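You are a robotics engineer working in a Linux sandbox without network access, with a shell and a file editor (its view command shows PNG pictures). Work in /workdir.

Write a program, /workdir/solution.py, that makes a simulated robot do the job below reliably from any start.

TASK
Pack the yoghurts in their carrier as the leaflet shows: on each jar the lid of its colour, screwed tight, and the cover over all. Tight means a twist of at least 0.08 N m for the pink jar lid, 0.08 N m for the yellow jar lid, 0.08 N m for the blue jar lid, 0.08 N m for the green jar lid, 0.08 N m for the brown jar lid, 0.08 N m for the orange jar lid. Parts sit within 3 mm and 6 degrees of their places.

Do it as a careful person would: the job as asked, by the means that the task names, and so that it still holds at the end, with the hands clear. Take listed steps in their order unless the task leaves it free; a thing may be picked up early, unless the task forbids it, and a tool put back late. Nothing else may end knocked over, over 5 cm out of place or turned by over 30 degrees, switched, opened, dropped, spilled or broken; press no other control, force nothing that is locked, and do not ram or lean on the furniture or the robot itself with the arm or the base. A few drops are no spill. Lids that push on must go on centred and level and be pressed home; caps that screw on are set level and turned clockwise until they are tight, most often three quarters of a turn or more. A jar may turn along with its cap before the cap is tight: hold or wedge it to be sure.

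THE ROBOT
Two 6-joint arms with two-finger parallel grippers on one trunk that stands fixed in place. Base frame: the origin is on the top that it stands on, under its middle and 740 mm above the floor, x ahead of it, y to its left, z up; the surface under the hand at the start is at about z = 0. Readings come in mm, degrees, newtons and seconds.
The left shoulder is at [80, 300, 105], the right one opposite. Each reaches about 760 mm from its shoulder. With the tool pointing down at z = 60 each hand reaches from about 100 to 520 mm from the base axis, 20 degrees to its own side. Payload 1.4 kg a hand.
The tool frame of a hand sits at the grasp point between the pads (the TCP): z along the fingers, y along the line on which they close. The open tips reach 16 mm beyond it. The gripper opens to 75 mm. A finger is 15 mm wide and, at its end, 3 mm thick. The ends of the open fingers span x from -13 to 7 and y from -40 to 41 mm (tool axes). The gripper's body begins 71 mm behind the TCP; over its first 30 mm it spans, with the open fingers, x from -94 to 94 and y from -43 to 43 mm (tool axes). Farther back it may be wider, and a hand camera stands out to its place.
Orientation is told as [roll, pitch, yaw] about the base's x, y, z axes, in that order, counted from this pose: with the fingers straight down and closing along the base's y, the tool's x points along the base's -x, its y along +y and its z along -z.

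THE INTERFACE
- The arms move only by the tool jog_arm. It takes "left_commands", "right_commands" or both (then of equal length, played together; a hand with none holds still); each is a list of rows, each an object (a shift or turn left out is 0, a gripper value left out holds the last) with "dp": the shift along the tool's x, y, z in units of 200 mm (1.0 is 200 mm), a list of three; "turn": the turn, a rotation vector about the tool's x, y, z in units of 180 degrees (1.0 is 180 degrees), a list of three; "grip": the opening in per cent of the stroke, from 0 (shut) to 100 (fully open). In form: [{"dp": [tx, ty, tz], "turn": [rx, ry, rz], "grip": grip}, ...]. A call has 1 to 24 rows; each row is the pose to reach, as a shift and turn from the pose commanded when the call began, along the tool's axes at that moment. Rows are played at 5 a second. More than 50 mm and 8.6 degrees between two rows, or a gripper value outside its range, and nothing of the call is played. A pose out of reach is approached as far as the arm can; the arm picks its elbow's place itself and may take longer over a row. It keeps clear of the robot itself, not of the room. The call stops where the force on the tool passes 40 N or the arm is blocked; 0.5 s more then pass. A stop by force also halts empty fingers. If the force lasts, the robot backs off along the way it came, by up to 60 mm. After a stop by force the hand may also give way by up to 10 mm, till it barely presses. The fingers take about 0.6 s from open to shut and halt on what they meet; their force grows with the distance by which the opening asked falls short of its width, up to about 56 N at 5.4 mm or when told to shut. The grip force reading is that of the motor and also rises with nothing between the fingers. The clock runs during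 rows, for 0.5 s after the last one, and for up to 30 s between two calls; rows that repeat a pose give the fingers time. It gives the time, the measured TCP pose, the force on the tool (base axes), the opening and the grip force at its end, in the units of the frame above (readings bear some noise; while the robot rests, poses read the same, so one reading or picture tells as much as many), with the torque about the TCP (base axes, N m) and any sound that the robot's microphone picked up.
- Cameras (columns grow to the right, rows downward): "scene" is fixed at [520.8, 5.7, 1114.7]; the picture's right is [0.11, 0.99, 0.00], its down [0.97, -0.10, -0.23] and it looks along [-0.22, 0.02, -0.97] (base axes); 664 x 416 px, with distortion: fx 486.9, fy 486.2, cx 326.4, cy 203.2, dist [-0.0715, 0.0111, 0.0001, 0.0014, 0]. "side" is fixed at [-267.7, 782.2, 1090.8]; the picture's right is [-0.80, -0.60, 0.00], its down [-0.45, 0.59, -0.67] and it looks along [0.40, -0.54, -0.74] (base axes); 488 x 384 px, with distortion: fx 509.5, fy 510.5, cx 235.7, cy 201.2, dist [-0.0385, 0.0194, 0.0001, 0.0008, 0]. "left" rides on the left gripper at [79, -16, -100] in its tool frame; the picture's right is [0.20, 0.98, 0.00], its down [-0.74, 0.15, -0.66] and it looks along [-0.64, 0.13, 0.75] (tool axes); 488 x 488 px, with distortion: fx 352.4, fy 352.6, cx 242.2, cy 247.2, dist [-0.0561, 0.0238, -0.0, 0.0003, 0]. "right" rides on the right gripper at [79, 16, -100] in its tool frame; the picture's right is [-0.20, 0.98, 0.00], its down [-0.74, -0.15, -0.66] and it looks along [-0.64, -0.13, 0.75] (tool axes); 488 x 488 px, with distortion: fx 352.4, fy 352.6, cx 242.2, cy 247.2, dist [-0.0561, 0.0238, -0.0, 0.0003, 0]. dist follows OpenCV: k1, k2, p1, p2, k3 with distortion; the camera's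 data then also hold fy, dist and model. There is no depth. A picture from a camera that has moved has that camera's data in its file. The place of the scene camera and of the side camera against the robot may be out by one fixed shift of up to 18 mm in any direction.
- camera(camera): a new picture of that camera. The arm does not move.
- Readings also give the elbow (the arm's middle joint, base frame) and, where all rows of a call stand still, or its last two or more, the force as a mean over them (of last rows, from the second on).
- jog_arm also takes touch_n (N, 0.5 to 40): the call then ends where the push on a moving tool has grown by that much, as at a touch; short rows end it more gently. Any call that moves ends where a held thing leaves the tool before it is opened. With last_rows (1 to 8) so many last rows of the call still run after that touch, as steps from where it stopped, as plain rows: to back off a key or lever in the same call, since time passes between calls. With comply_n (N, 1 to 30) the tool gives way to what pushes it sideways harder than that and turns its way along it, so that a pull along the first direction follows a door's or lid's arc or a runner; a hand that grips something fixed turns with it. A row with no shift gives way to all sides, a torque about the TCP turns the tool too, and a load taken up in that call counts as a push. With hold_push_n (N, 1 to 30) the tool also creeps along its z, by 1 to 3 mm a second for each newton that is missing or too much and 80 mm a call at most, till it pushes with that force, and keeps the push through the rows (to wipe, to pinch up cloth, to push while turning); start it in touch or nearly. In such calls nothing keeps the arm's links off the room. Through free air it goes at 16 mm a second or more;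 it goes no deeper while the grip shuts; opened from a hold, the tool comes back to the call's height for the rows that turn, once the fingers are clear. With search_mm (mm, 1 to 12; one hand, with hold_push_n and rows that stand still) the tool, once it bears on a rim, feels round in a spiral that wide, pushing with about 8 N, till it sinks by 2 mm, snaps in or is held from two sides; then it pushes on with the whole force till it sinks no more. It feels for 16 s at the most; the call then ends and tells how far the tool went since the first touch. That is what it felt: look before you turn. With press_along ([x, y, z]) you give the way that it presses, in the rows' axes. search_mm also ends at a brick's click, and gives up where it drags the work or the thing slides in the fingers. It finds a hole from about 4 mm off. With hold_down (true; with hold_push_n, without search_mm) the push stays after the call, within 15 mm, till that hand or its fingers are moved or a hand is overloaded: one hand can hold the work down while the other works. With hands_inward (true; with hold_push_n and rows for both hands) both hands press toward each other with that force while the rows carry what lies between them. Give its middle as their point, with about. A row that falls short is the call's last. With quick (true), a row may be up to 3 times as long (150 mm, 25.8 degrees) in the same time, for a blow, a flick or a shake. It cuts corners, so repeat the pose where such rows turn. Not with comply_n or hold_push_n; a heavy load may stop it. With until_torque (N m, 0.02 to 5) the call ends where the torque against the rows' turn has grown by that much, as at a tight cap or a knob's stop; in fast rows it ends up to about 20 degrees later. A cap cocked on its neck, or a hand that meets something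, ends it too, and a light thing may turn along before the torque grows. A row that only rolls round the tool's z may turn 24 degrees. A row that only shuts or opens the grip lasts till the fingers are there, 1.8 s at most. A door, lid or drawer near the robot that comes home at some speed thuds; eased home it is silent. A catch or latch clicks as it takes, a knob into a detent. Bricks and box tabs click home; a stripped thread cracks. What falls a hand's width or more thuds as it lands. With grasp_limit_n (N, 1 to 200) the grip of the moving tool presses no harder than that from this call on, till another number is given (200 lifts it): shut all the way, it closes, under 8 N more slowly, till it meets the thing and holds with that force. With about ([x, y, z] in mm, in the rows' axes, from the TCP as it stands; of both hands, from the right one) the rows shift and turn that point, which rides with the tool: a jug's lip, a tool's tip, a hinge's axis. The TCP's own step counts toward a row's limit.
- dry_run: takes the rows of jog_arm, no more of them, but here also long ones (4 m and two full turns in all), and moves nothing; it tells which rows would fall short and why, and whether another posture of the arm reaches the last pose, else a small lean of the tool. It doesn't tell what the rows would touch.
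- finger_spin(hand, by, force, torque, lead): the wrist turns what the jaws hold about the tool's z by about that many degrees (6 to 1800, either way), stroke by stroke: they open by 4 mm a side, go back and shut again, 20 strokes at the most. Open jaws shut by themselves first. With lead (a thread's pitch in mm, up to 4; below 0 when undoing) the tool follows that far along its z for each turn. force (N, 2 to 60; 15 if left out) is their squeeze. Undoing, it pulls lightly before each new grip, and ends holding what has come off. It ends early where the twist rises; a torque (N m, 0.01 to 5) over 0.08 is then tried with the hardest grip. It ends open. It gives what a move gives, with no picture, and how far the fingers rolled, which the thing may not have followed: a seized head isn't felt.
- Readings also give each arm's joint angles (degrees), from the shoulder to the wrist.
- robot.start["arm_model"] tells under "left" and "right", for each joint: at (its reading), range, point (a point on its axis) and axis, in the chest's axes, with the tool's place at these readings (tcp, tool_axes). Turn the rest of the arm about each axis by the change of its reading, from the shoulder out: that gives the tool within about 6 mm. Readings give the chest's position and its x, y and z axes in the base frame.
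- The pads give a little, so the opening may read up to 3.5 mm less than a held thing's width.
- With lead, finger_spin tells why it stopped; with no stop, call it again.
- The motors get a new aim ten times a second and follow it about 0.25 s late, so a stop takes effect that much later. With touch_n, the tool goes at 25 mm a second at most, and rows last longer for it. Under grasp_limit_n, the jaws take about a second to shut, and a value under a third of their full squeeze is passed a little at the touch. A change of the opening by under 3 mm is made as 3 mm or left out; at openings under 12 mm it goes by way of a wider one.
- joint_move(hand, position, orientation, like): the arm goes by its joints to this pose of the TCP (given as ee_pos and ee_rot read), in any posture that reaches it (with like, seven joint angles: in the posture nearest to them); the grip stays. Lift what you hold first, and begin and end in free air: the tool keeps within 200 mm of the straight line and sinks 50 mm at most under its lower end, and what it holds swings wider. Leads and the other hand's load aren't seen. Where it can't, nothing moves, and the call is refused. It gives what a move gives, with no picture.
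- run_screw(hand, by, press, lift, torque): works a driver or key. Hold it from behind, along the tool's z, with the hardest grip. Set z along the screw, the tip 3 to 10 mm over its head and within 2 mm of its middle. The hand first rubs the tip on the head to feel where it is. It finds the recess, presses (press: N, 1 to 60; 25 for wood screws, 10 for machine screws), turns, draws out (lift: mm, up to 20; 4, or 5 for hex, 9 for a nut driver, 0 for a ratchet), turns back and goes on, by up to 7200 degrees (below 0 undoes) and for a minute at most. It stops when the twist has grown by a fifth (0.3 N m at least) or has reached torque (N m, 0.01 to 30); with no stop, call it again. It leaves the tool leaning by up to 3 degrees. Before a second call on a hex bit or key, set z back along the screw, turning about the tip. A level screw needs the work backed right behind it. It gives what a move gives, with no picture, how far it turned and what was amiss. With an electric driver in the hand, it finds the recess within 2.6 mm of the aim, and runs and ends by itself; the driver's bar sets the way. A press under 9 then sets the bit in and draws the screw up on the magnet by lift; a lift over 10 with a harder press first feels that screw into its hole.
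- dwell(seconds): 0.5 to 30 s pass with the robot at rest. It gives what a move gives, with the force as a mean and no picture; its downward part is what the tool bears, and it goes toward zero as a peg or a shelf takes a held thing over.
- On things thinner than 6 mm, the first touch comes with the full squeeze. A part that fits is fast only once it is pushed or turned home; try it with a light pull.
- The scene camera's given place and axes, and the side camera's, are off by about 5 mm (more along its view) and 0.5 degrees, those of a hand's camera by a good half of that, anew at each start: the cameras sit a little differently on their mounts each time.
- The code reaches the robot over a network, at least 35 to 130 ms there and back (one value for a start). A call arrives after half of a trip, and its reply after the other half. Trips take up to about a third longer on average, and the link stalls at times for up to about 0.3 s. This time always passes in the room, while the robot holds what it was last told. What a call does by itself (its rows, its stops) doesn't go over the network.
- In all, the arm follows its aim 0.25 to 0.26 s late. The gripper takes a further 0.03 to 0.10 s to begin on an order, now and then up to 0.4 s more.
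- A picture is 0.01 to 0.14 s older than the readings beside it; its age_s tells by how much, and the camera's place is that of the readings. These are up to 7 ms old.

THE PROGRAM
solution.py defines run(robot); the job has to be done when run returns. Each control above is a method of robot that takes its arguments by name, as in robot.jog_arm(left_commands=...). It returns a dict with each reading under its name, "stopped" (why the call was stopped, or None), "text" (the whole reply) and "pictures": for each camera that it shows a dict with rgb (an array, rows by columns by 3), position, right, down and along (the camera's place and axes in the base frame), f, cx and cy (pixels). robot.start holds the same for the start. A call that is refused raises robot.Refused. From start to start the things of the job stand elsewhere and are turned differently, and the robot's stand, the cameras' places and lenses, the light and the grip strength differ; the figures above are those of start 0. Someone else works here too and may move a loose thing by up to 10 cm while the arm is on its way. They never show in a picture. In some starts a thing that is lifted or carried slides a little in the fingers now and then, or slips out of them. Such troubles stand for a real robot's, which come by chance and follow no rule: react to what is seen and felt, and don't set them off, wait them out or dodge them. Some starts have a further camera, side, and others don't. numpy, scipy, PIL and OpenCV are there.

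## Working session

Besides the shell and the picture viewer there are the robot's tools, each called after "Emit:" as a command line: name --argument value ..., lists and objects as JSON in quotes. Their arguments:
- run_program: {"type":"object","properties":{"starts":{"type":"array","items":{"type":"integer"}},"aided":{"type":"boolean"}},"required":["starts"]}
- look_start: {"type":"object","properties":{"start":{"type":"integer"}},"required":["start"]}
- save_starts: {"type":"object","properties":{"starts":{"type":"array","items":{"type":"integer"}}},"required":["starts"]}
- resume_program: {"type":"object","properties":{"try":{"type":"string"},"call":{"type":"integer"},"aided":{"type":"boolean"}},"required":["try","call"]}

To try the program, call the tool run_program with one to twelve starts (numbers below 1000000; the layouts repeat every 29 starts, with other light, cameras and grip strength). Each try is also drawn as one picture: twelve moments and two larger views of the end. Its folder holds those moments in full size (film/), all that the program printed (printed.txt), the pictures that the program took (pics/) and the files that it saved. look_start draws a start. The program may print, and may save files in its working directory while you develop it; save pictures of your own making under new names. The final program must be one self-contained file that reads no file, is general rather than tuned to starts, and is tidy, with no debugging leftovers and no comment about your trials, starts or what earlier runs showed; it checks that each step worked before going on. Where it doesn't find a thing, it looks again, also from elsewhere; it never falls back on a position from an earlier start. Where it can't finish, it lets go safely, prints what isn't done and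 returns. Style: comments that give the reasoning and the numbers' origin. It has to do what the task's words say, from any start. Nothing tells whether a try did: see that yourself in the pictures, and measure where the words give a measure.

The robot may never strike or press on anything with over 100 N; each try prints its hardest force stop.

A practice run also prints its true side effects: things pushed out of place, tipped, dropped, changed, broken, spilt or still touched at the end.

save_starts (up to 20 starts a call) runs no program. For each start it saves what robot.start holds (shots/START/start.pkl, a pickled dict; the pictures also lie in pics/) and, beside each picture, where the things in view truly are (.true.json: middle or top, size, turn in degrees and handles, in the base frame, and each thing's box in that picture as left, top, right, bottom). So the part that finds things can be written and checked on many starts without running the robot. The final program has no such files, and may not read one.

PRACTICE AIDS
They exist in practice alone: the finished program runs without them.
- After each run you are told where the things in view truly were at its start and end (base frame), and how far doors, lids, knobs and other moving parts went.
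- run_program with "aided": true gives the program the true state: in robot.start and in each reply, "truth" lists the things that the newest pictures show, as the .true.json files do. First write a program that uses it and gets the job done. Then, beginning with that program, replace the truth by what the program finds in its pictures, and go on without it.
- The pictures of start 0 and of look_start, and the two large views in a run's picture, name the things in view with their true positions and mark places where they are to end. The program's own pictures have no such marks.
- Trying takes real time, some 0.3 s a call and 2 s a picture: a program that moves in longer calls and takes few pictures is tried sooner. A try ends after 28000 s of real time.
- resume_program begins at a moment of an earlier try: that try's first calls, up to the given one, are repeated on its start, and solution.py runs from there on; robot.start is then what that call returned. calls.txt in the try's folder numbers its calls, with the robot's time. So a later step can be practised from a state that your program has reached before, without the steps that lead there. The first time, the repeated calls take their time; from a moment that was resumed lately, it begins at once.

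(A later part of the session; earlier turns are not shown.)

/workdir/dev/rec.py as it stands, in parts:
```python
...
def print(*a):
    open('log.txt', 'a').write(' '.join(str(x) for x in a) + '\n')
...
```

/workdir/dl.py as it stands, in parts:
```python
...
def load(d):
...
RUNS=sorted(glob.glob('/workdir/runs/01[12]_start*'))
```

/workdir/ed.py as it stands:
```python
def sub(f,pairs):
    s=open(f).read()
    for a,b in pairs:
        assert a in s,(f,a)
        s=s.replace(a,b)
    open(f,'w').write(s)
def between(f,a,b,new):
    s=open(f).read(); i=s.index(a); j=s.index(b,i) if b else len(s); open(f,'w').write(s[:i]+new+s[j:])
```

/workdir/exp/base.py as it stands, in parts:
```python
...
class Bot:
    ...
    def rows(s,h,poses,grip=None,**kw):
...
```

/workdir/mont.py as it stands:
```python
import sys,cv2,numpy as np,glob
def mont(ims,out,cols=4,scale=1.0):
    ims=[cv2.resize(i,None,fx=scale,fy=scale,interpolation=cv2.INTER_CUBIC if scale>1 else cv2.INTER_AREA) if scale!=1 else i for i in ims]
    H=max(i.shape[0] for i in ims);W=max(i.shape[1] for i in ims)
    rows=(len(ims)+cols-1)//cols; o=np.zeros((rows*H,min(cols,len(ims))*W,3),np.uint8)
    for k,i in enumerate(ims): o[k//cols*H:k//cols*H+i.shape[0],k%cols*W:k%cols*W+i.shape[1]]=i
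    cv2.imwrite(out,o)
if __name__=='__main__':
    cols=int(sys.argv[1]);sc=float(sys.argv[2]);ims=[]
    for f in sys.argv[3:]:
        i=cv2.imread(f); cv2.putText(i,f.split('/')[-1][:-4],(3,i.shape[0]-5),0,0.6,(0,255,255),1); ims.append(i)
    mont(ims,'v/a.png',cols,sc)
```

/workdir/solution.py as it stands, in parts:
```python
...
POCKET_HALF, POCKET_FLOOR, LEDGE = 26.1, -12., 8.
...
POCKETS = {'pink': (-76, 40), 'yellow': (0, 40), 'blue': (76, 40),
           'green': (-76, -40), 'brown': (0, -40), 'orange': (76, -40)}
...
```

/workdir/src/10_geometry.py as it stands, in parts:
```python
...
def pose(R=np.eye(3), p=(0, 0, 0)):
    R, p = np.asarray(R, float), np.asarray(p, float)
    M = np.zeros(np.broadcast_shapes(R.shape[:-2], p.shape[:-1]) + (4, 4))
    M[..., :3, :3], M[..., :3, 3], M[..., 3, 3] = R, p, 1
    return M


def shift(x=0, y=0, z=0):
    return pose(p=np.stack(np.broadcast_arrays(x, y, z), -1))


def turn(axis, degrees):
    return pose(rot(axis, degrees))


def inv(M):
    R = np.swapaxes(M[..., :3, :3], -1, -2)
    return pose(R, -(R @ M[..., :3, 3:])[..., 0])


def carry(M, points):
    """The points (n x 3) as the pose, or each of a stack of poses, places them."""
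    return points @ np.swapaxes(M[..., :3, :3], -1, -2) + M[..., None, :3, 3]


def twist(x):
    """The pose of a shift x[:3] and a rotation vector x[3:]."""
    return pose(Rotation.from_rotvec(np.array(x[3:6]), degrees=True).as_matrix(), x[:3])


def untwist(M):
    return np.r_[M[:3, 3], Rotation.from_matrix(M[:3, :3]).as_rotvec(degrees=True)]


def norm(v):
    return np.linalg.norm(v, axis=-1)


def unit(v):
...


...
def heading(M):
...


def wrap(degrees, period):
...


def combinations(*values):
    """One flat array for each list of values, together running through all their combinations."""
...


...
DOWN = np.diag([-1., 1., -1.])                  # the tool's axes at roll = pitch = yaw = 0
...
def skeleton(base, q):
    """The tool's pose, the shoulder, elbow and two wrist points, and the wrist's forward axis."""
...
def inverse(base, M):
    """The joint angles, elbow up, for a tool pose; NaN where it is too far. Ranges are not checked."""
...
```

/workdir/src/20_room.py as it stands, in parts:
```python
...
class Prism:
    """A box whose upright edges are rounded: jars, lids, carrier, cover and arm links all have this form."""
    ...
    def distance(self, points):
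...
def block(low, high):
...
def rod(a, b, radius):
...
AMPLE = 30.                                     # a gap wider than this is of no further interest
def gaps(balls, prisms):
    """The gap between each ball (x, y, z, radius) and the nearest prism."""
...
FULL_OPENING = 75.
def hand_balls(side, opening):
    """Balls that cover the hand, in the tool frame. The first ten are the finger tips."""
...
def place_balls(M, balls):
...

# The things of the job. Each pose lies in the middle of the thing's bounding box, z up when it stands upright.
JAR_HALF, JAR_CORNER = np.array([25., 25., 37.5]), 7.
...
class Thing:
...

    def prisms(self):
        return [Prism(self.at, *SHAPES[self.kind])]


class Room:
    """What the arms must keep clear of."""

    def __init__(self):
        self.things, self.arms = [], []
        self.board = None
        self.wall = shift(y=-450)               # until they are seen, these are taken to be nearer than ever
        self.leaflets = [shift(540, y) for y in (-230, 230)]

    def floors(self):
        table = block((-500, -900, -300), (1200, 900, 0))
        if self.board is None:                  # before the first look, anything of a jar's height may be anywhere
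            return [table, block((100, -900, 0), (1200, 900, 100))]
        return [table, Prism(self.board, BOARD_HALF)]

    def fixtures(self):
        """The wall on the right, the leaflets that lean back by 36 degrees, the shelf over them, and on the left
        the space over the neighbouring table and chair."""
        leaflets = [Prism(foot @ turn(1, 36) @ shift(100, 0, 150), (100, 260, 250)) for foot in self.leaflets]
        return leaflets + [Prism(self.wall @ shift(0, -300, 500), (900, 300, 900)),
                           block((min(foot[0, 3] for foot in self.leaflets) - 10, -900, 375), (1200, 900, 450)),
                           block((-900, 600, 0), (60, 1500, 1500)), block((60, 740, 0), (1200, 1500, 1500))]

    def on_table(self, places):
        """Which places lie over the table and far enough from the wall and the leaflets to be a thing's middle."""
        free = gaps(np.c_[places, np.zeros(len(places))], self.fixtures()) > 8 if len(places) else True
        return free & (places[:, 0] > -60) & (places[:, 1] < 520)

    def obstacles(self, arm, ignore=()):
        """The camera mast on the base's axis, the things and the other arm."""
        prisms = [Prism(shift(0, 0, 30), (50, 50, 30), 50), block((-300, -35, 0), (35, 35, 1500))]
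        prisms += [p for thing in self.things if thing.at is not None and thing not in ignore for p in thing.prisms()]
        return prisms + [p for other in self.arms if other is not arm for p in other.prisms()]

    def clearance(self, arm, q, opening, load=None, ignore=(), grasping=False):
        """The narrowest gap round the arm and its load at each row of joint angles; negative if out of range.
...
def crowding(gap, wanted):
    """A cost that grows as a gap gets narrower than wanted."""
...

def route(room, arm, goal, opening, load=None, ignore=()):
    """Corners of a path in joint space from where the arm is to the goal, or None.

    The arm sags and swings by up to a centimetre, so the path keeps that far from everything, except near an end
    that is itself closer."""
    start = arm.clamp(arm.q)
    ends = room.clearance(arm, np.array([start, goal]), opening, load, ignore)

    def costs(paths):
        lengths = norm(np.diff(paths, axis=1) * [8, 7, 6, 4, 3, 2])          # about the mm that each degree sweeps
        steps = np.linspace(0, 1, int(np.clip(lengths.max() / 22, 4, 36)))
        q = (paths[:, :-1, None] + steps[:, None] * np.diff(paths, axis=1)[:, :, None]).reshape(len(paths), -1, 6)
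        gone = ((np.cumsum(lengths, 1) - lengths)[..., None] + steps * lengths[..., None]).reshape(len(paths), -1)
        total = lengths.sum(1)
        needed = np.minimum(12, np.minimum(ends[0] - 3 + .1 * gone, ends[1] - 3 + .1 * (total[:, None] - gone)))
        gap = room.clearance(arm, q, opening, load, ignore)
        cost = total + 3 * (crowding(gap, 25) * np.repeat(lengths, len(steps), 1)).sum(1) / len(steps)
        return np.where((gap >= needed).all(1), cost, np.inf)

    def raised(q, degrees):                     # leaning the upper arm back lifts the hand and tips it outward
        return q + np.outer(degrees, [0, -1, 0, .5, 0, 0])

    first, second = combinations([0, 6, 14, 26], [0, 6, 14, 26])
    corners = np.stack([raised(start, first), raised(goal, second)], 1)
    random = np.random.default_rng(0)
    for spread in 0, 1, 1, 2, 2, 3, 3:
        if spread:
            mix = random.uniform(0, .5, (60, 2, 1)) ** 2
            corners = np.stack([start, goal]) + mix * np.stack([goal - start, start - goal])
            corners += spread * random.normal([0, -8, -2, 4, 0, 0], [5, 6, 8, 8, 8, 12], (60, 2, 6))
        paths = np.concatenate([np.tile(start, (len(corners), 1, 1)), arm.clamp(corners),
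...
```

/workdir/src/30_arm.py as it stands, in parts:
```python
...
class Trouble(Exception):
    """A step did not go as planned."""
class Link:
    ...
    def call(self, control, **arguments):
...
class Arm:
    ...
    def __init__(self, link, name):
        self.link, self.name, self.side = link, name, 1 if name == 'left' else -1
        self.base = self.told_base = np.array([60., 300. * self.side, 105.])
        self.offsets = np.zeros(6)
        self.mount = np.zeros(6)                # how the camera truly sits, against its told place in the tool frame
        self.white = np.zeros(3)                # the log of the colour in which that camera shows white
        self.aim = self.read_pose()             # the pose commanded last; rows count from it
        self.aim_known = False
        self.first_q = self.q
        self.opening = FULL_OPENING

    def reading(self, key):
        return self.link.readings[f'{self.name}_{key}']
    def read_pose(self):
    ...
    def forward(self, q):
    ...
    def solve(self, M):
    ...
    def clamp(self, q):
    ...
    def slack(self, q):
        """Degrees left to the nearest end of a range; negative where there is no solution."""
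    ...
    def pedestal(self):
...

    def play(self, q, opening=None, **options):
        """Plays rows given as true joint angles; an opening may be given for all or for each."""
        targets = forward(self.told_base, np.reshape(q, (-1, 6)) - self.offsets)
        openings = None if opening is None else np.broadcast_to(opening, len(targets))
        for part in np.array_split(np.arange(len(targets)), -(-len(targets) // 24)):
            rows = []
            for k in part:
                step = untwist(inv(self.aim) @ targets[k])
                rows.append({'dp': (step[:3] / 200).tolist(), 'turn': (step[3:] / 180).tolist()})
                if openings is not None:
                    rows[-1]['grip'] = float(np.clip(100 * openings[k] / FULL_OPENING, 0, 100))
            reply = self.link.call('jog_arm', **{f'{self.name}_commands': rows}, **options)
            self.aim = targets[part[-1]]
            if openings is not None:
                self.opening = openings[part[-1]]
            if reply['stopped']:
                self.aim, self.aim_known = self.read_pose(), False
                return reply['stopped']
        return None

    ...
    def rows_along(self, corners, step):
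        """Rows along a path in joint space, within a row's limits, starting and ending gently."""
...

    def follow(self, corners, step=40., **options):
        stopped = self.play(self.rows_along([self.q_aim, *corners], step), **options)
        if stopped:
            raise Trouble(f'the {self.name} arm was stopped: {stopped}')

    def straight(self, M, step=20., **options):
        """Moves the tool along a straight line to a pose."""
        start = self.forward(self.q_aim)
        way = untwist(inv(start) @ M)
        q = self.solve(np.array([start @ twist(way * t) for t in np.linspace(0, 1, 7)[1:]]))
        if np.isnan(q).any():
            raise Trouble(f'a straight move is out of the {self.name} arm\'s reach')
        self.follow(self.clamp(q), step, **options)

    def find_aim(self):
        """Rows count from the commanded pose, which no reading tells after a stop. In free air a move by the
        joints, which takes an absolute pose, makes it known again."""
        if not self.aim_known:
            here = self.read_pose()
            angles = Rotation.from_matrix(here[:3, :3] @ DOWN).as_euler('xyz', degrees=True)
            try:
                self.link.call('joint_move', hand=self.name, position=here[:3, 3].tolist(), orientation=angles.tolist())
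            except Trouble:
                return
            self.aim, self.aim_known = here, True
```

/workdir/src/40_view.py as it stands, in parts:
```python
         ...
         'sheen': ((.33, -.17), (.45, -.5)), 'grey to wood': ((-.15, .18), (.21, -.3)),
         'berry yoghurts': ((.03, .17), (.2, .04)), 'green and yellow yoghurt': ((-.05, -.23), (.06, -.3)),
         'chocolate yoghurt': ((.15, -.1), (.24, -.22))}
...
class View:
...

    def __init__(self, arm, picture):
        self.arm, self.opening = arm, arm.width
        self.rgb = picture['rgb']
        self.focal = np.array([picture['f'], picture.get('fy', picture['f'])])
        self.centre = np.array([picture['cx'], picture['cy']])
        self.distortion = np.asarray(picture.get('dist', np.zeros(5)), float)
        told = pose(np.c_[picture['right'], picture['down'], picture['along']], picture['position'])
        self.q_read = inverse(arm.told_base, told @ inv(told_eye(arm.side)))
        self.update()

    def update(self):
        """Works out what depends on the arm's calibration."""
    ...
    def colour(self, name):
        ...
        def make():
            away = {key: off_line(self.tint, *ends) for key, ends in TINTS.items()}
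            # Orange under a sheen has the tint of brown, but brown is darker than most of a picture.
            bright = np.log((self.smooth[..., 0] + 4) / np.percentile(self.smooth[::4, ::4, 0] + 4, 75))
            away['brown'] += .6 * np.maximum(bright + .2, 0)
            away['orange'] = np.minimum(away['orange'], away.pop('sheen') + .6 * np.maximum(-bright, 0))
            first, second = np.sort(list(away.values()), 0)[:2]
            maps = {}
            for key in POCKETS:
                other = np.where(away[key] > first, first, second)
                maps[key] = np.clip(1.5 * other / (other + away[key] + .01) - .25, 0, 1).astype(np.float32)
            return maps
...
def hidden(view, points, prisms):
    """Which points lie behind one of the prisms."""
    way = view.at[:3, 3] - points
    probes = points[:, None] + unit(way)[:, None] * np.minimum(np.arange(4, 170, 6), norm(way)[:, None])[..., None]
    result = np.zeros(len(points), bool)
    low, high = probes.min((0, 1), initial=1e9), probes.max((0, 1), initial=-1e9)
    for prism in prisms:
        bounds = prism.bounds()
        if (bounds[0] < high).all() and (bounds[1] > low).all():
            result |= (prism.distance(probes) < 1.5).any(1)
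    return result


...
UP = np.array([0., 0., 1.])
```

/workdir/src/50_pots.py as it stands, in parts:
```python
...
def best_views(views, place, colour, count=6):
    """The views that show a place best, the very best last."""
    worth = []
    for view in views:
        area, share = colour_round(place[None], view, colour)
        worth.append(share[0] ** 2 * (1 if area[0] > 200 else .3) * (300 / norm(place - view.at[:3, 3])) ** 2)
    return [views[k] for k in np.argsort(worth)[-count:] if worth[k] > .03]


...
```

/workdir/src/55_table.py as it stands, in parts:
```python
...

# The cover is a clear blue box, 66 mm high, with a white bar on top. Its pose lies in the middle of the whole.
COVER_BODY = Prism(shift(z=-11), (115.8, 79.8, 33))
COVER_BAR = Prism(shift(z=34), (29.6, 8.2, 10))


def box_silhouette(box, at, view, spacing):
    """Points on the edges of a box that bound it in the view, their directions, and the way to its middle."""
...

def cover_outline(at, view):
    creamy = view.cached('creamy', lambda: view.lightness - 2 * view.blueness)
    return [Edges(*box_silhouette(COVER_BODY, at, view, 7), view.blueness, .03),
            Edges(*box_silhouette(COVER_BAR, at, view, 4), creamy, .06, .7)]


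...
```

```bash
cd /workdir && python3 - <<'E'
from ed import *
sub('src/40_view.py',[("'berry yoghurts': ((.03, .17), (.2, .04))","'berry yoghurts': ((-.01, .28), (.19, .08))"),("np.clip(1.5 * other / (other + away[key] + .01) - .25, 0, 1)","np.clip(1.8 * other / (other + away[key] + .01) - .45, 0, 1)")])
sub('src/20_room.py',[("lean back by 36 degrees","lean back by 30 degrees"),("turn(1, 36)","turn(1, 30)")])
sub('src/50_pots.py',[("""(1 if area[0] > 200 else .3)""","""np.clip(area[0] / 600, .2, 1)""")])
E
(python3 t9.py 0 6 > o1.txt 2>&1 &  python3 t9.py 6 11 > o2.txt 2>&1; wait); cat o1.txt o2.txt | cut -c1-150 | sed 's/leaf.*cover/cover/'; grep -n -i -B2 -A14 "dither" exp/e3.py exp/e4.py | head -90
```

```text
15 board [-1 -1  0] -0.5 cover [ 0  1 -1] 0.1 0.87 3s
   blue jar missed [160.0, 139.0, 38.0]
   blue left [([172.0, 145.0, 30.0], 0.32), ([628.0, 163.0, 80.0], 0.0)]
   green jar err [  2.  -1. -12.] 4/0
   green left [([610.0, 124.0, 50.0], 0.0)]
   brown lid err [-2. -2. -8.] 2/0
   orange left [([602.0, 71.0, 50.0], 0.0)] 13s
19 board [ 2 -3  0] -1.0 cover [ 0  2 -4] -0.5 0.88 3s
   pink jar err [-7. -9.  7.] 91/90
   green jar err [-9. -1.  1.] 2/0 13s
23 board [-1 -2  0] 0.0 cover [ 2  1 -3] 0.3 0.87 2s
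   pink jar missed [188.0, 352.0, 50.0]
   pink left [([196.0, 370.0, 30.0], 0.32), ([176.0, 341.0, 50.0], 0.34)]
   blue jar err [ 4. -4.  7.] 4/0
   green jar err [  2.  -4. -12.] 22/17 10s
11 board [-1 -1  0] 0.0 cover [-4  1 -4] 0.1 0.86 3s
   orange left [([623.0, 64.0, 50.0], 0.0)] 13s
13 board [ 0 -2  0] -0.5 cover [-15   5  -2] -0.9 0.47 3s
   blue jar err [-4.  3.  7.] 1/0
   green left [([631.0, 118.0, 50.0], 0.0)] 13s
14 board [-3 -2  0] 0.0 cover [-3  3 -2] 0.2 0.88 3s
   pink jar err [-45.   9.   1.] 4/0
   green left [([617.0, 120.0, 50.0], 0.0)] 14s
17 board [-2 -1  0] 0.0 cover [1 2 0] -0.2 0.90 3s
   pink jar err [-2.  3. -1.] 27/19
   blue jar missed [204.0, 411.0, 50.0]
   green left [([622.0, 118.0, 50.0], 0.0)]
   orange left [([623.0, 62.0, 50.0], 0.0)] 17s
22 board [-2  8  0] -0.5 cover [ 0  4 -5] -0.0 0.90 3s
   yellow left [([479.0, -217.0, 60.0], 0.3)]
   blue jar err [ 1. -1. -1.] 9/0
   green left [([617.0, 79.0, 50.0], 0.0)] 15s
25 board [-2  2  0] 0.0 cover [-1  1 -4] -0.1 0.87 3s
   green left [([619.0, 119.0, 50.0], 0.0)] 12s
27 board [-1  0  0] 0.0 cover [ 0  0 -1] -0.0 0.35 3s
   green left [([615.0, 115.0, 50.0], 0.0)]
   brown jar missed [144.0, 130.0, 30.0]
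   brown left [([139.0, 125.0, 60.0], 0.18), ([126.0, 129.0, 10.0], 0.0), ([244.0, 281.0, 20.0], 0.0)] 13s
t9 board [ 3 -2  0] -1.0 cover [-1  0 -2] -0.0 0.90 3s
   pink left [([623.0, 118.0, 80.0], 0.0)]
   blue jar err [1. 3. 1.] 8/0
   blue left [([637.0, 164.0, 80.0], 0.0)]
   green left [([622.0, 124.0, 50.0], 0.0)]
   brown left [([632.0, 397.0, 70.0], 0.0)]
   orange left [([620.0, 59.0, 50.0], 0.0)] 14s
```

```bash
cd /workdir && grep -n -i "dith\|1,1,-.8" exp/*.py | head; sed -n 1,200p exp/e5.py | cut -c1-230 | head -70; cat runs/010_start1/log.txt 2>/dev/null | head -50 | cut -c1-200
```

```text
exp/e5.py:11:        b.rows(h,[fk(h,q+amp*a) for a in (1,1,-.8,-.8,.6,.6,-.45,-.45,.3,.3,-.2,-.2,0)]); lag('  dither')
def run(robot):
    b=CBot(robot) if 'right_ee_pos' in robot.start else None
    h='right'; b.th[h]=np.array([-0.08, 0.2, -0.16, 0.73, 0.07, 1.45, -0.08, -1.34, 0.97, -0.0, -0.25, -0.04])
    b.jm(h,radial(h,np.array([300,-100,160.]),-20)); b.pic('scene')
    rng=np.random.default_rng(0); M0=b.cmd[h]
    def lag(tag): print(tag,b.meas(h)[:3,3]-b.cmd[h][:3,3],ik(h,b.cmd[h])-ik(h,b.meas(h)))
    for k in range(3):
        b.line(h,T(p=rng.uniform(-25,25,3))@M0); lag('move')
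        for n in (1,5): b.rows(h,[b.cmd[h]]*n); lag('  still')
        q=ik(h,b.cmd[h]); amp=np.array([.7,1.2,1.2,1.2,1.2,1.2])
        b.rows(h,[fk(h,q+amp*a) for a in (1,1,-.8,-.8,.6,.6,-.45,-.45,.3,.3,-.2,-.2,0)]); lag('  dither')
    for k in range(8): b.line(h,T(p=[0,0,-2])@b.cmd[h]); lag('step')
    for k in range(5): b.line(h,T(p=[.7,0,0])@b.cmd[h]); lag('xstep')
    Ld=b.tp('blue jar lid')[:3,3]
    def lidgrasp(az,pitch,c): return grasp(az,pitch,c+[0,0,-3])@T(p=[-1,0,-14])
    az0=np.degrees(np.arctan2(Ld[1]+300,Ld[0]-60)); G=lidgrasp(az0,-20,Ld)
    b.go(h,T(p=[0,0,70])@G); b.pic(h,'lid'); b.rel(h,T(p=[0,0,25])@G); b.pic(h,'lid'); b.rel(h,G); b.servo(h,G,3,1); b.pic(h,'lid')
    b.grip(h,0,grasp_limit_n=15); b.sn(h,'shut'); b.pic(h,'lidshut'); H=inv(b.tool(h))@T(Rz(az0),Ld); print('H',H[:3,3])
    b.gol(h,T(p=[0,0,110])@G); b.pic(h,'lidheld')
    c=np.array([402,-50,0.]); azr=np.degrees(np.arctan2(c[1]+300,c[0]-60))
    at=lambda az,z:T(Rz(az),c+[0,0,z])@inv(H)
    a0=azr+45
    b.go(h,at(a0,135)); b.pic(h,'lidabove'); b.rel(h,at(a0,115)); b.pic(h,'lidabove'); b.rel(h,at(a0,106)); b.servo(h,at(a0,106),3,1);b.pic(h,'lidabove')
    for k in range(7):
        b.line(h,T(p=[0,0,-3])@b.cmd[h],hold=1); b.sn(h,'down'); print('      lid',(b.tool(h)@H)[:3,3])
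    b.pic(h,'lidon'); print(b.truth['blue jar lid'])
    pickle.dump((H,b.cmd),open('H.pkl','wb'))
    for stroke in range(6):
        for part in range(2):
            A=b.cmd[h]; b.rows(h,[T(p=c)@T(Rz(-7.5*k))@T(p=-c)@A for k in range(1,7)],until_torque=.15); b.sn(h,'turn'); print('      lid',(b.tool(h)@H)[:3,3])
            if b.r['stopped']: break
        stop=b.r['stopped']; b.pic(h,'turned'); print(b.truth['blue jar lid'],b.truth['green yoghurt jar']['yaw'],b.truth['yoghurt carrier']['centre'])
        if stop: break
        z=(b.tool(h)@H)[2,3]; azn=a0-90
        b.gol(h,at(azn,z+1)); b.grip(h,80); b.rows(h,[b.tocmd(h,at(azn+7.5*k,z+1)) for k in range(1,13)]); b.servo(h,at(a0,z),2,1,verbose=False); b.grip(h,0); b.sn(h,'regrip')
        b.line(h,T(p=[0,0,-4])@b.cmd[h])
    b.grip(h,80); b.gol(h,T(p=[0,0,60])@b.tool(h)); b.pic(h,'done'); print(b.truth['blue jar lid'])
    b.dump()
move [-0.15  0.71 -0.05] [-0.2  -0.25  0.26 -0.21  0.25  0.38]
  still [-0.15  0.61 -0.05] [-0.19 -0.23  0.25 -0.21  0.28  0.46]
  still [-0.15  0.51 -0.15] [-0.17 -0.22  0.21 -0.19  0.27  0.45]
  dither [ 0.05  0.51 -0.55] [-0.08 -0.16  0.05  0.01  0.03  0.07]
move [-0.03 -0.26 -1.44] [ 0.1  -0.17 -0.12 -0.01 -0.09  0.11]
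  still [-0.13 -0.26 -1.24] [ 0.08 -0.06 -0.19  0.07 -0.11  0.03]
  still [-0.13 -0.16 -1.24] [ 0.07 -0.08 -0.18  0.06 -0.1   0.04]
  dither [0.07 0.34 0.26] [-0.04 -0.08  0.14 -0.06  0.01  0.04]
move [-1.73  0.03  2.12] [-0.33  0.49 -0.08 -0.12  0.36  0.41]
  still [-1.63 -0.07  2.12] [-0.31  0.49 -0.08 -0.12  0.38  0.48]
  still [-1.63 -0.07  2.02] [-0.31  0.49 -0.1  -0.1   0.38  0.48]
  dither [-0.23  0.03 -0.48] [-0.09  0.05 -0.16  0.11  0.13  0.09]
step [ 0.27 -0.37  1.42] [ 0.03 -0.03  0.36 -0.33  0.13  0.07]
step [ 0.37 -0.27  1.22] [ 0.03 -0.15  0.45 -0.41  0.13  0.08]
step [ 0.07 -0.77  0.52] [ 0.06 -0.1   0.26 -0.36  0.15  0.14]
step [ 0.27 -0.47 -0.18] [ 0.04 -0.16  0.16 -0.2   0.15  0.16]
step [ 0.27 -0.47 -0.48] [ 0.04 -0.25  0.2  -0.25  0.15  0.16]
step [-0.03 -0.67 -1.08] [ 0.03 -0.16 -0.03 -0.11  0.15  0.17]
step [ 0.17 -0.67 -0.98] [ 0.06 -0.29  0.14 -0.26  0.14  0.14]
step [-0.23  0.73 -0.58] [-0.18 -0.34  0.27 -0.24  0.16  0.18]
xstep [-0.63  0.33 -0.78] [-0.18 -0.21  0.09 -0.18  0.19  0.27]
xstep [-0.53 -0.07 -0.78] [-0.12 -0.08 -0.06 -0.06  0.21  0.3 ]
xstep [-1.03 -0.07 -0.88] [-0.17  0.01 -0.18 -0.03  0.19  0.26]
xstep [-1.63 -0.27 -0.88] [-0.22  0.14 -0.31 -0.03  0.24  0.4 ]
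xstep [-2.23 -0.57 -0.88] [-0.25  0.28 -0.46 -0.02  0.25  0.43]
   servo [-0.4  -0.5   0.49 -0.21  0.17 -0.08] [-0.17  0.03  0.47 -0.6   0.12  0.22]
shut t90.3 true [219.3  -57.42  31.07] [ -0.28 -20.23  57.07] lag [1.38 0.93 2.05] F [-0.2 -0.4  1.8] Q [-0.06 -0.01 -0.06] w 47.6 10.7  
H [ 0.78  1.33 11.51]
   servo [-0.65  0.05 -2.16  0.15  0.34  0.21] [-0.17 -0.49  0.17 -0.21  0.14  0.17]
   servo [-0.85  0.15 -2.06  0.15  0.34  0.21] [-0.12 -0.53 -0.21 -0.02 -0.23 -0.01]
   servo [ 0.05 -0.65  0.83  0.16 -0.14 -0.06] [-0.02 -0.25 -0.47  0.15 -0.3  -0.04]
down t98.2 true [403.72 -52.86 117.79] [ -0.7  -20.5   81.46] lag [-0.53  0.71 -0.23] F [0.5 1.4 0.6] Q [-0.01  0.01 -0.02] w 47.6 10.6  
      lid [403.04 -49.41 106.73]
down t99.1 true [403.62 -52.86 115.39] [ -0.7  -20.5   81.46] lag [-0.63  0.71  0.37] F [0.6 0.1 0.7] Q [0.03 0.03 0.  ] w 47.6 10.7  
      lid [402.94 -49.41 104.33]
down t100.1 true [404.22 -52.86 113.19] [ -0.7  -20.5   81.46] lag [-0.03  0.71  1.17] F [0.5 0.6 0.3] Q [0.01 0.04 0.02] w 47.6 10.4  
      lid [403.54 -49.41 102.13]
down t101.0 true [403.92 -52.86 110.39] [ -0.7  -20.5   81.46] lag [-0.33  0.71  1.37] F [1.3 0.8 2.1] Q [-0.02  0.07 -0.01] w 47.6 10.4  
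      lid [403.24 -49.41  99.33]
down t102.0 true [403.92 -52.96 110.28] [ -1.01 -20.79  81.56] lag [-0.33  0.61  4.27] F [1.3 0.6 2.6] Q [-0.07  0.06  0.03] w 47.6 10.7  
      lid [403.3  -49.46  99.23]
down t102.9 true [404.03 -52.26 109.47] [ -1.22 -21.09  81.56] lag [-0.23  1.31  6.47] F [0.6 0.9 3.7] Q [-0.02  0.06  0.  ] w 47.6 11.3  
      lid [403.46 -48.71  98.43]
down t103.9 true [402.83 -51.86 107.67] [ -0.92 -21.1   81.56] lag [-1.43  1.71  7.67] F [1.4 1.1 3.3] Q [-0.02  0.04  0.02] w 47.6 10.2  
      lid [402.2  -48.3   96.64]
{'name': 'blue jar lid', 'centre': [404.0, -48.0, 98.0], 'size': [48.0, 48.0, 16.0], 'yaw': 131.0, 'tilt': 6, 'foot_top_z': [87.0, 110.0]}
turn t105.8 true [398.36 -52.73 102.38] [ -0.58 -20.22  36.97] lag [-3.46  3.18  2.47] F [4.6 3.  3.2] Q [-0.04  0.08  0.08] w 47.6 9.8  
      lid [400.23 -49.8   91.3 ]
turn t107.5 true [398.24 -51.81 101.39] [ -0.5  -20.33  -8.02] lag [-0.19  4.03  1.37] F [-5.3 -2.9 -2. ] Q [ 0.04 -0.03  0.01] w 47.6 9.7  
      lid [401.65 -51.05  90.32]
```

```bash
cd /workdir && python3 - <<'E'
from ed import *
f='src/20_room.py'
between(f,'# The things of the job','class Room:','''# The things of the job, as measured in pictures. Each pose lies in the middle of the thing's bounding box, with z up
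# when it stands upright.
JAR_HALF = np.array([25., 25., 37.5])
LID_RADIUS, LID_HALF = 24., 8.
CARRIER_HALF = np.array([118., 82., 18.])
COVER_HALF = np.array([116., 80., 44.])
BOARD_HALF = np.array([170., 400., 6.])
COVER_BODY, COVER_BAR = Prism(shift(z=-11), (115.8, 79.8, 33)), Prism(shift(z=34), (29.6, 8.2, 10))
SHAPES = {'jar': [Prism(shift(z=-7.5), (25, 25, 30), 8), Prism(shift(z=29), (21, 21, 8.5), 21)],
          'lid': [Prism(pose(), (LID_RADIUS, LID_RADIUS, LID_HALF), LID_RADIUS)],
          'carrier': [Prism(pose(), CARRIER_HALF)], 'cover': [COVER_BODY, COVER_BAR]}
PERIODS = {'jar': 90, 'lid': 15, 'carrier': 180, 'cover': 180}      # turns after which each is alike; any, for a lid


def ball_grid(radius, *values):
    centres = np.array(combinations(*values), float).T
    return np.c_[centres, np.full(len(centres), radius)]


BALLS = {'jar': ball_grid(16, (-12, 12), (-12, 12), (-24, 0, 22)), 'lid': ball_grid(10, (-12, 0, 12), (-12, 0, 12), [0]),
         'cover': np.r_[ball_grid(12, np.linspace(-106, 106, 9), (-70, 70), [-34]),
                        ball_grid(12, (-106, 106), (-42, -14, 14, 42), [-34]),
                        ball_grid(12, (-106, 0, 106), (-70, 0, 70), [12])]}


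class Thing:
    def __init__(self, kind, colour=None):
        self.kind, self.colour = kind, colour
        self.name = f'{colour} {kind}' if colour else kind
        self.at = None                          # its pose, while that is known and no hand holds it
        self.seat = None                        # its pose in the carrier's frame, once it is packed
        self.doubted, self.doubts = False, 0

    def prisms(self, at=None, less=0.):
        at = self.at if at is None else at
        return [Prism(at @ part.at, part.half - less, max(part.radius - less, 0)) for part in SHAPES[self.kind]]

    def alike(self, at, before):
        """Of the poses in which the thing looks as at the first, the one turned most like the second."""
        angle = heading(inv(at) @ before)
        return at @ turn(2, angle if self.kind == 'lid' else angle - wrap(angle, PERIODS[self.kind]))


''')
between(f,'    def floors(self):','    def fixtures','''    def floors(self):
        if self.board is None:
            return [block((-500, -900, -300), (1200, 900, 2 * BOARD_HALF[2]))]
        return [block((-500, -900, -300), (1200, 900, 0)), Prism(self.board, BOARD_HALF)]

    def floor_under(self, places):
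        """The floor's height under each place, and how far it is from there to the board's rim."""
        inside = (BOARD_HALF[:2] - abs(carry(inv(self.board), places)[:, :2])).min(1)
        return 2 * BOARD_HALF[2] * (inside > 0), abs(inside)

''')
between(f,'    def on_table','    def obstacles','''    def on_table(self, places):
        """Which places lie over the table and far enough from the wall and the leaflets to be a thing's middle."""
        free = gaps(np.c_[places, places[:, 2] / 5], self.fixtures()) > 6
        return free & (places[:, 0] > -60) & (places[:, 1] < 520)

''')
sub(f,[("""def route(room""",'''SAFE_HEIGHT = 104.                              # just over whatever may stand on the board unseen


def altitude(arm, q, load=None):
    """The height of the lowest part of the hand and its load."""
    balls = hand_balls(arm.side, FULL_OPENING)
    balls = balls if load is None else np.r_[balls, load]
    return (arm.forward(q)[..., 2, :] @ np.c_[balls[:, :3], np.ones(len(balls))].T - balls[:, 3]).min(-1)


def raised(q, degrees):
    """Leaning the upper arm back lifts the hand and tips it outward."""
    return q + np.outer(degrees, [0, -1, 0, .5, 0, 0])


def route(room'''),
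("""    def raised(q, degrees):                     # leaning the upper arm back lifts the hand and tips it outward
        return q + np.outer(degrees, [0, -1, 0, .5, 0, 0])

""",""),
("""        cost = total + 3 * (crowding(gap, 25) * np.repeat(lengths, len(steps), 1)).sum(1) / len(steps)
""","""        risk = 3 * crowding(gap, 25) + np.clip((SAFE_HEIGHT + 10 - altitude(arm, q, load)) / 8, 0, 5)
        cost = total + (risk * np.repeat(lengths, len(steps), 1)).sum(1) / len(steps)
"""),
("combinations([0, 6, 14, 26], [0, 6, 14, 26])","combinations([0, 5, 10, 17, 26], [0, 5, 10, 17, 26])"),
("def route(room, arm, goal, opening, load=None, ignore=()):","def route(room, arm, goal, opening):"),
("""    start = arm.clamp(arm.q)
    ends = room.clearance(arm, np.array([start, goal]), opening, load, ignore)""","""    start, load = arm.clamp(arm.q), arm.load()
    ends = room.clearance(arm, np.array([start, goal]), opening, load)"""),
("gap = room.clearance(arm, q, opening, load, ignore)\n        risk","gap = room.clearance(arm, q, opening, load)\n        risk"),
])
sub('src/55_table.py',[('''# The cover is a clear blue box, 66 mm high, with a white bar on top. Its pose lies in the middle of the whole.
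COVER_BODY = Prism(shift(z=-11), (115.8, 79.8, 33))
COVER_BAR = Prism(shift(z=34), (29.6, 8.2, 10))


''',''),('def cover_outline(at, view):\n','def cover_outline(at, view):\n    """The cover is a clear blue box with a white bar on top."""\n')])

f='src/30_arm.py'
sub(f,[("""        self.opening = FULL_OPENING

""","""        self.held, self.grip = None, None       # the thing in the hand, and its pose in the tool frame

"""),
("""            if openings is not None:
                self.opening = openings[part[-1]]
""",""),
("""    def play(self, q, opening=None, **options):
        \"\"\"Plays rows given as true joint angles; an opening may be given for all or for each.\"\"\"
""","""    def play(self, q, opening=None, **options):
        \"\"\"Plays rows given as true joint angles, and tells why they were stopped, if they were.\"\"\"
"""),
("""        openings = None if opening is None else np.broadcast_to(opening, len(targets))
""",""),
("""                if openings is not None:
                    rows[-1]['grip'] = float(np.clip(100 * openings[k] / FULL_OPENING, 0, 100))
""","""                if opening is not None:
                    rows[-1]['grip'] = 100 * opening / FULL_OPENING
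"""),
])
between(f,'    def prisms(self):','    def play','''    def load(self):
        """Balls round what the hand holds, in the tool frame."""
        return place_balls(self.grip, BALLS[self.held.kind]) if self.held else None

    def trunk(self):
        _, shoulder, elbow, wrist, _, _ = skeleton(self.base, self.q)
        return self.pedestal() + [rod(shoulder, elbow, 45), rod(elbow, wrist, 45)]

    def prisms(self):
        tool, _, _, _, hub, ahead = skeleton(self.base, self.q)
        hand = [rod(hub, hub + 75 * ahead, 38), Prism(tool @ shift(5, 0, -105), (105, 60, 125), 30)]
        return self.trunk() + hand + (self.held.prisms(tool @ self.grip) if self.held else [])

''')
between(f,'    def straight(self','    def find_aim','''    def straight(self, M, step=15.):
        """Moves the aim along a straight line to a pose."""
        start = self.forward(self.q_aim)
        way = untwist(inv(start) @ M)
        q = self.solve(np.array([start @ twist(way * t) for t in np.linspace(0, 1, 7)[1:]]))
        if np.isnan(q).any():
            raise Trouble(f'a straight move is out of the {self.name} arm\\'s reach')
        self.follow(self.clamp(q), step)

    def nudge(self, x=0, y=0, z=0, step=15.):
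        self.straight(shift(x, y, z) @ self.forward(self.q_aim), step)

    def aim_for(self, M):
        """The joint angles to aim at for the tool to get to a pose, given how far the soft arm is off its aim."""
        q = self.solve(M)
        if np.isnan(q).any():
            raise Trouble(f'a pose is out of the {self.name} arm\\'s reach')
        return self.clamp(q + self.q_aim - self.q)

    def miss(self, M):
        return norm(self.tool[:3, 3] - M[:3, 3])

    def steer(self, M, tolerance=2.):
        """Takes the tool straight to a pose. Friction leaves it up to 5 mm off; more means that it met something."""
        for _ in range(3):
            self.straight(self.forward(self.aim_for(M)))
            if self.miss(M) > 9:
                raise Trouble(f'the {self.name} hand met something on its way')
            if self.miss(M) < tolerance:
                return

    def settle(self, M):
        """Takes the tool to a pose close by within a millimetre. The joints stick within half a degree of their
        aim, so they are rocked by a little more than that, and then ever less."""
        rocking = np.outer(np.repeat([.85, -.72, .6, -.5, .4, -.3, 0], 2), [.7, 1, 1, 1, 1, 1])
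        self.steer(M, 9)
        for _ in range(3):
            self.follow_rows(self.aim_for(M) + rocking)
            if self.miss(M) < .7:
                return

    def set_opening(self, opening, **options):
        stopped = self.link.call('jog_arm', **{f'{self.name}_commands': [{'grip': 100 * opening / FULL_OPENING}] * 2},
                                 **options)['stopped']
        if stopped:
            self.aim, self.aim_known = self.read_pose(), False

''')
between(f,'    def follow(self','    def straight','''    def follow_rows(self, q, opening=None):
        stopped = self.play(q, opening)
        if stopped:
            raise Trouble(f'the {self.name} arm was stopped: {stopped}')

    def follow(self, corners, step=40., opening=None):
        self.follow_rows(self.rows_along([self.q_aim, *corners], step), opening)

''')

f='src/40_view.py'
sub(f,[("""    def __init__(self, arm, picture):
        self.arm, self.opening = arm, arm.width
""","""    def __init__(self, arm, picture, blockers=()):
        self.arm, self.opening = arm, arm.width
        self.blockers = list(blockers)          # prisms round the parts of the robot that hide things from it
"""),("    for prism in prisms:\n        bounds","    for prism in [*prisms, *view.blockers]:\n        bounds")])
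E
cat > src/60_plan.py <<'E'


# ---------------------------------------------------------------- choosing grasps and regrasps

STANDOFF = 55.                                  # a hand comes and goes along its fingers, from and to this far back
LID_TIGHT, LID_LOOSE = 32.5, 37.                # the height of a lid's middle over its jar's, as measured
JAR_SEAT = POCKET_FLOOR + JAR_HALF[2]
REGRASP = 2.                                    # what setting a thing down and taking it anew costs


def by_the_tips(pitch, depth):
    """Tool poses, pitched about the closing line, that have the origin between the pads and the tips' lowest
    corner so far below it."""
    angle = np.radians(pitch)
    return turn(1, pitch) @ pose(DOWN) @ shift(-1.5, 0, (depth - 5.5 * abs(np.sin(angle))) / np.cos(angle) - 16)


class Grasps:
    """The ways to hold a kind of thing: tool poses in its frame, each of which may be turned by its period."""

    def __init__(self, poses, costs, opening, force):
        self.poses, self.costs, self.opening, self.force = poses, costs, opening, force


def jar_grasps():
    """By two flat sides, at any pitch. High up the fingers clear the carrier; near the middle the weight twists
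    least. The camera should see the band from the side."""
    pitch, height = combinations(np.arange(-135, 136, 15), (16, 4))
    poses = shift(z=height) @ turn(1, pitch) @ pose(DOWN)
    sideways = abs(unit(carry(poses, np.array([[79., 0, -100]]))[:, 0] - BAND_Z * UP)[:, 0])
    return Grasps(poses, 1.5 * crowding(sideways, .55) + .3 * np.sin(np.radians(pitch)) ** 2 * height / 16, 68., 30.)


def lid_grasps():
    pitch = np.arange(-60, 41, 10)
    return Grasps(by_the_tips(pitch, 5.5), (pitch / 45) ** 2, 66., 15.)


def cover_grasps():
    """Across the bar or along it, pitched no more than leaves the camera and the fingers over the cover's top."""
    pitch, yaw = combinations(np.arange(-42, 31, 6), (0, 90))
    return Grasps(COVER_BAR.at @ turn(2, yaw) @ by_the_tips(pitch, 7.5), (pitch / 45) ** 2 + yaw / 200, 75., 30.)


GRASPS = {'jar': jar_grasps(), 'lid': lid_grasps(), 'cover': cover_grasps()}


def seat_of(thing):
    """Where a thing belongs, in the carrier's frame."""
    if thing.kind == 'cover':
        return shift(z=LEDGE + COVER_HALF[2])
    return shift(*POCKETS[thing.colour], JAR_SEAT + (LID_TIGHT if thing.kind == 'lid' else 0))


def variants(thing, places, grasps):
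    """Tool poses by place, grasp and turn of the thing."""
    turns = turn(2, np.arange(0, 360, PERIODS[thing.kind]))
    return places[:, None, None] @ (turns @ grasps[:, None])


# How high over its seat each kind is lined up: a centimetre over the carrier, the jar's mouth or the lids.
HOVER = {'jar': 41., 'lid': 22., 'cover': 66.}
BACKING_OUT = (0, 0), (0, 25), (0, STANDOFF)


def way_costs(room, arm, thing, tools, stations, opening):
    """How awkward each tool pose is, with the stations (so far up, so far back) on the way to it; inf if it won't do."""
    flat = tools.reshape(-1, 4, 4)
    costs, alive = np.zeros(len(flat)), np.flatnonzero(flat[:, 2, 2] < -.45)
    for up, back in stations:
        q = arm.solve(shift(z=up) @ flat[alive] @ shift(z=-back))
        gap = room.clearance(arm, q, opening, ignore=[thing], grasping=True)
        costs[alive] = np.maximum(costs[alive], 3 * crowding(gap, 14) + 1.5 * crowding(arm.slack(q), 9))
        alive = alive[gap > 1.5]
    result = np.full(len(flat), np.inf)
    result[alive] = costs[alive]
    return result.reshape(tools.shape[:-2])


def stroke_steps(costs):
    """For each turn of a lid's grasp, by how many further steps it can be turned clockwise."""
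    ahead = np.array([np.roll(costs, k, -1) < 2 for k in range(1, 13)])
    return np.cumprod(ahead, 0).sum(0)


def seat_costs(room, arm, thing, seat, grasps):
    """Costs by grasp and turn of packing a thing. A lid must be turned by a sixth at least before it is let go."""
    tools = variants(thing, seat[None], grasps)[0]
    hover = HOVER[thing.kind]
    costs = way_costs(room, arm, thing, tools, (*BACKING_OUT, (hover / 2, 0), (hover + 4, 0)),
                      62. if thing.kind == 'jar' else GRASPS[thing.kind].opening)
    if thing.kind == 'lid':
        steps = stroke_steps(way_costs(room, arm, thing, tools, BACKING_OUT, GRASPS['lid'].opening))
        costs += np.where(steps >= 4, 2 * crowding(steps, 10), np.inf)
    return costs


def free_places(room, thing):
    """Poses in which the thing could rest on the board or the table, at a number of well spread spots."""
    spots = np.array(combinations(np.arange(115., 520, 25), np.arange(-380., 381, 25), [0.])).T
    spots[:, 2], to_rim = room.floor_under(spots)
    others = room.fixtures() + [prism for arm in room.arms for prism in arm.pedestal()]
    others += [prism for other in room.things if other is not thing and other.at is not None for prism in other.prisms()]
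    radius = {'jar': 46, 'lid': 26, 'cover': 75}[thing.kind]
    space = np.min([prism.distance(spots + 8 * UP) for prism in others], 0) - radius
    good = (space > 15) & (to_rim > radius) & ((spots[:, 2] > 0) | (thing.kind != 'cover'))
    spots, worth, chosen = spots[good], np.minimum(space[good], 70), []
    while len(chosen) < 22 and worth.max(initial=0) > 0:
        chosen.append(spots[np.argmax(worth)])
        worth[norm(spots - chosen[-1]) < 55] = 0
    if thing.kind == 'jar':
        rests = np.r_[shift(z=JAR_HALF[2]) @ turn(2, np.arange(0, 90, 18)),
                      shift(z=JAR_HALF[0]) @ turn(2, np.arange(0, 360, 24)) @ turn(1, 90)]
    else:
        rests = shift(z=[LID_HALF]) if thing.kind == 'lid' else shift(z=COVER_HALF[2]) @ turn(2, np.arange(0, 180, 15))
    places = (pose(p=np.reshape(chosen, (-1, 1, 3))) @ rests).reshape(-1, 4, 4)
    return places[gaps(place_balls(places, BALLS[thing.kind]), others).min(1, initial=AMPLE) > 12]


class Plan:
    """The cheapest way for a thing to its seat, by up to two stops on the table. A jar that lies or leans has to be
    stood up in steps, and what one arm can take only the other may be able to pack.

    Without a seat, the thing only has to get away from a place. After a setback, chance shuffles the costs."""

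    def __init__(self, room, thing, seat, setbacks=0, away_from=None):
        self.room, self.thing, self.seat, self.away_from = room, thing, seat, away_from
        self.grasps = GRASPS[thing.kind]
        self.random, self.doubt = np.random.default_rng(setbacks), min(.6 * setbacks, 3)
        self.places = self.values = self.by_stop = None
        self.direct = np.full((len(room.arms), len(self.grasps.poses)), np.inf)
        if seat is not None:
            self.direct = np.array([seat_costs(room, arm, thing, seat, self.grasps.poses).min(-1) for arm in room.arms])

    def costs(self, arm, places, grasps):
        return way_costs(self.room, arm, self.thing, variants(self.thing, places, grasps), BACKING_OUT,
                         self.grasps.opening)

    def shuffled(self, costs):
        return costs + self.doubt * self.random.random(costs.shape)

    def weigh_stops(self):
        """What remains to be paid after each possible stop, and for each arm and grasp by way of the best one."""
        if self.places is None:
            self.places = free_places(self.room, self.thing)
            costs = np.array([self.costs(arm, self.places, self.grasps.poses).min(-1) for arm in self.room.arms])
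            onward = self.direct
            for _ in range(2):
                self.values = (costs + (onward + self.grasps.costs)[:, None]).min((0, 2)) + REGRASP
                if self.seat is None:
                    self.values = np.where(norm(self.places[:, :3, 3] - self.away_from) > 170, 0, np.inf)
                self.by_stop = (costs + self.values[:, None]).min(1, initial=np.inf)
                onward = np.minimum(self.direct, self.by_stop)

    def pick(self):
        """The arm and its grasp, or None."""
        here = np.array([self.costs(arm, self.thing.at[None], self.grasps.poses)[0] for arm in self.room.arms])
        here = here + self.grasps.costs[:, None]
        total = here + self.direct[..., None]
        if total.min() > here.min() + REGRASP + .5:
            self.weigh_stops()
            total = here + np.minimum(self.direct, self.by_stop)[..., None]
        if np.isinf(total.min()):
            return None
        k, grasp, turned = np.unravel_index(np.argmin(self.shuffled(total)), total.shape)
        return self.room.arms[k], variants(self.thing, pose()[None], self.grasps.poses)[0, grasp, turned]

    def place(self, arm, may_pack=True):
        """Whether the held thing goes to its seat, and the pose that it is to get; None if there is no place."""
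        grasp, options = inv(arm.grip)[None], []
        if may_pack and self.seat is not None:
            costs = self.shuffled(seat_costs(self.room, arm, self.thing, self.seat, grasp)[0])
            options.append((costs.min(), True, self.seat @ turn(2, PERIODS[self.thing.kind] * np.argmin(costs))))
        if not options or options[0][0] > REGRASP + .5 + self.doubt:
            self.weigh_stops()
            # A stop that leads nowhere still beats keeping the thing in the hand.
            costs = self.shuffled(self.costs(arm, self.places, grasp)[:, 0] + np.minimum(self.values, 50)[:, None])
            if costs.size:
                stop, turned = np.unravel_index(np.argmin(costs), costs.shape)
                options.append((costs.min(), False, self.places[stop] @ turn(2, PERIODS[self.thing.kind] * turned)))
        cost, packs, at = min(options, key=lambda option: option[0], default=(np.inf, False, None))
        return (packs, at) if np.isfinite(cost) else None
E
```

```text
(no output)
```

```bash
cd /workdir && python3 - <<'E'
from dl import *
for d in RUNS:
    r=load(d); L={'left':[],'right':[]}
    for e in r.rec:
        if e['control']=='jog_arm' and 'reply' in e and not e['reply']['stopped']:
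            h='left' if 'left_commands' in e['kw'] else 'right'; a=r.arms[h]; r.link.readings.update(e['reply'])
            st=e['kw'][h+'_commands'][-1]; aim=e['aim'][h]@twist(np.r_[200*np.array(st['dp']),180*np.array(st['turn'])])
            L[h].append(np.r_[inverse(a.told_base,aim)-inverse(a.told_base,a.read_pose()),(aim-a.read_pose())[2,3]])
    print(d[-2:],*[f'{np.median(L[h],0).round(1)} {np.std(L[h],0).round(1)}' for h in L])
E
```

```text
15 [ 0.   0.2 -0.2  0.  -0.2  0.1  0. ] [0.5 0.4 0.4 0.3 0.4 0.4 1.2] [ 0.1  0.  -0.   0.  -0.1 -0.  -0.1] [0.4 0.4 0.3 0.3 0.3 0.4 1.9]
19 [-0.   0.1 -0.1  0.1 -0.1 -0.1 -0.3] [0.4 0.5 0.4 0.2 0.4 0.3 1.4] [ 0.   0.1 -0.1  0.1 -0.1 -0.   0.3] [0.3 0.4 0.4 0.4 0.3 0.3 1.5]
23 [-0.   0.   0.1 -0.1  0.  -0.   0.2] [0.4 0.3 0.3 0.3 0.4 0.3 1.3] [-0.1  0.1 -0.1 -0.1 -0.1  0.1 -0.1] [0.5 0.4 0.5 0.3 0.4 0.4 1.9]
11 [-0.1 -0.   0.1  0.   0.   0.1 -0.5] [0.5 0.4 0.4 0.3 0.4 0.3 1.1] [ 0.  -0.2  0.1  0.  -0.1 -0.1 -0.4] [0.4 0.5 0.5 0.3 0.4 0.5 1.7]
13 [-0.1  0.1 -0.  -0.1 -0.1 -0.1 -0.1] [0.4 0.5 0.4 0.7 0.4 0.4 2.8] [ 0.1 -0.1  0.  -0.   0.  -0.  -0. ] [0.3 0.4 0.4 0.3 0.4 0.3 1.3]
14 [-0.  -0.2  0.1 -0.1  0.   0.  -0.3] [0.3 0.4 0.4 0.2 0.3 0.3 1.3] [-0.   0.1 -0.  -0.2  0.1  0.  -0.3] [0.4 0.4 0.4 0.4 0.4 0.5 1.4]
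17 [ 0.   0.   0.1  0.  -0.  -0.  -0.7] [0.5 0.4 0.5 0.3 0.3 0.5 1.4] [-0.1 -0.  -0.1 -0.   0.   0.1 -0.6] [0.2 0.5 0.5 0.4 0.3 0.3 1.8]
22 [ 0.   0.1 -0.3  0.  -0.1 -0.   0. ] [0.5 0.4 0.5 0.4 0.4 0.4 1.4] [ 0.2 -0.4  0.6  1.  -0.3 -1.9 -4.9] [3.6 0.9 1.2 1.  2.9 3.7 5.4]
25 [ 0.1 -0.1  0.1 -0.1  0.  -0.1 -0.2] [0.4 0.4 0.4 0.3 0.3 0.3 0.9] [-0.1 -0.   0.2 -0.2  0.  -0.1 -0.2] [0.3 0.4 0.5 0.3 0.4 0.4 1. ]
27 [ 0.1 -0.1  0.1 -0.1  0.1 -0.  -0.2] [0.4 0.3 0.3 0.2 0.3 0.4 1.1] [-0.   0.2 -0.1 -0.   0.   0.   0.3] [0.2 0.5 0.6 0.4 0.3 0.5 1.6]
t9 [-0.1  0.1  0.1 -0.  -0.1 -0.  -0.7] [ 0.5  1.3  0.6  0.7  1.1  0.6 15.6] [-0.  -0.1 -0.   0.   0.1  0.1  0.6] [0.4 0.4 0.4 0.3 0.4 0.3 1.4]
```

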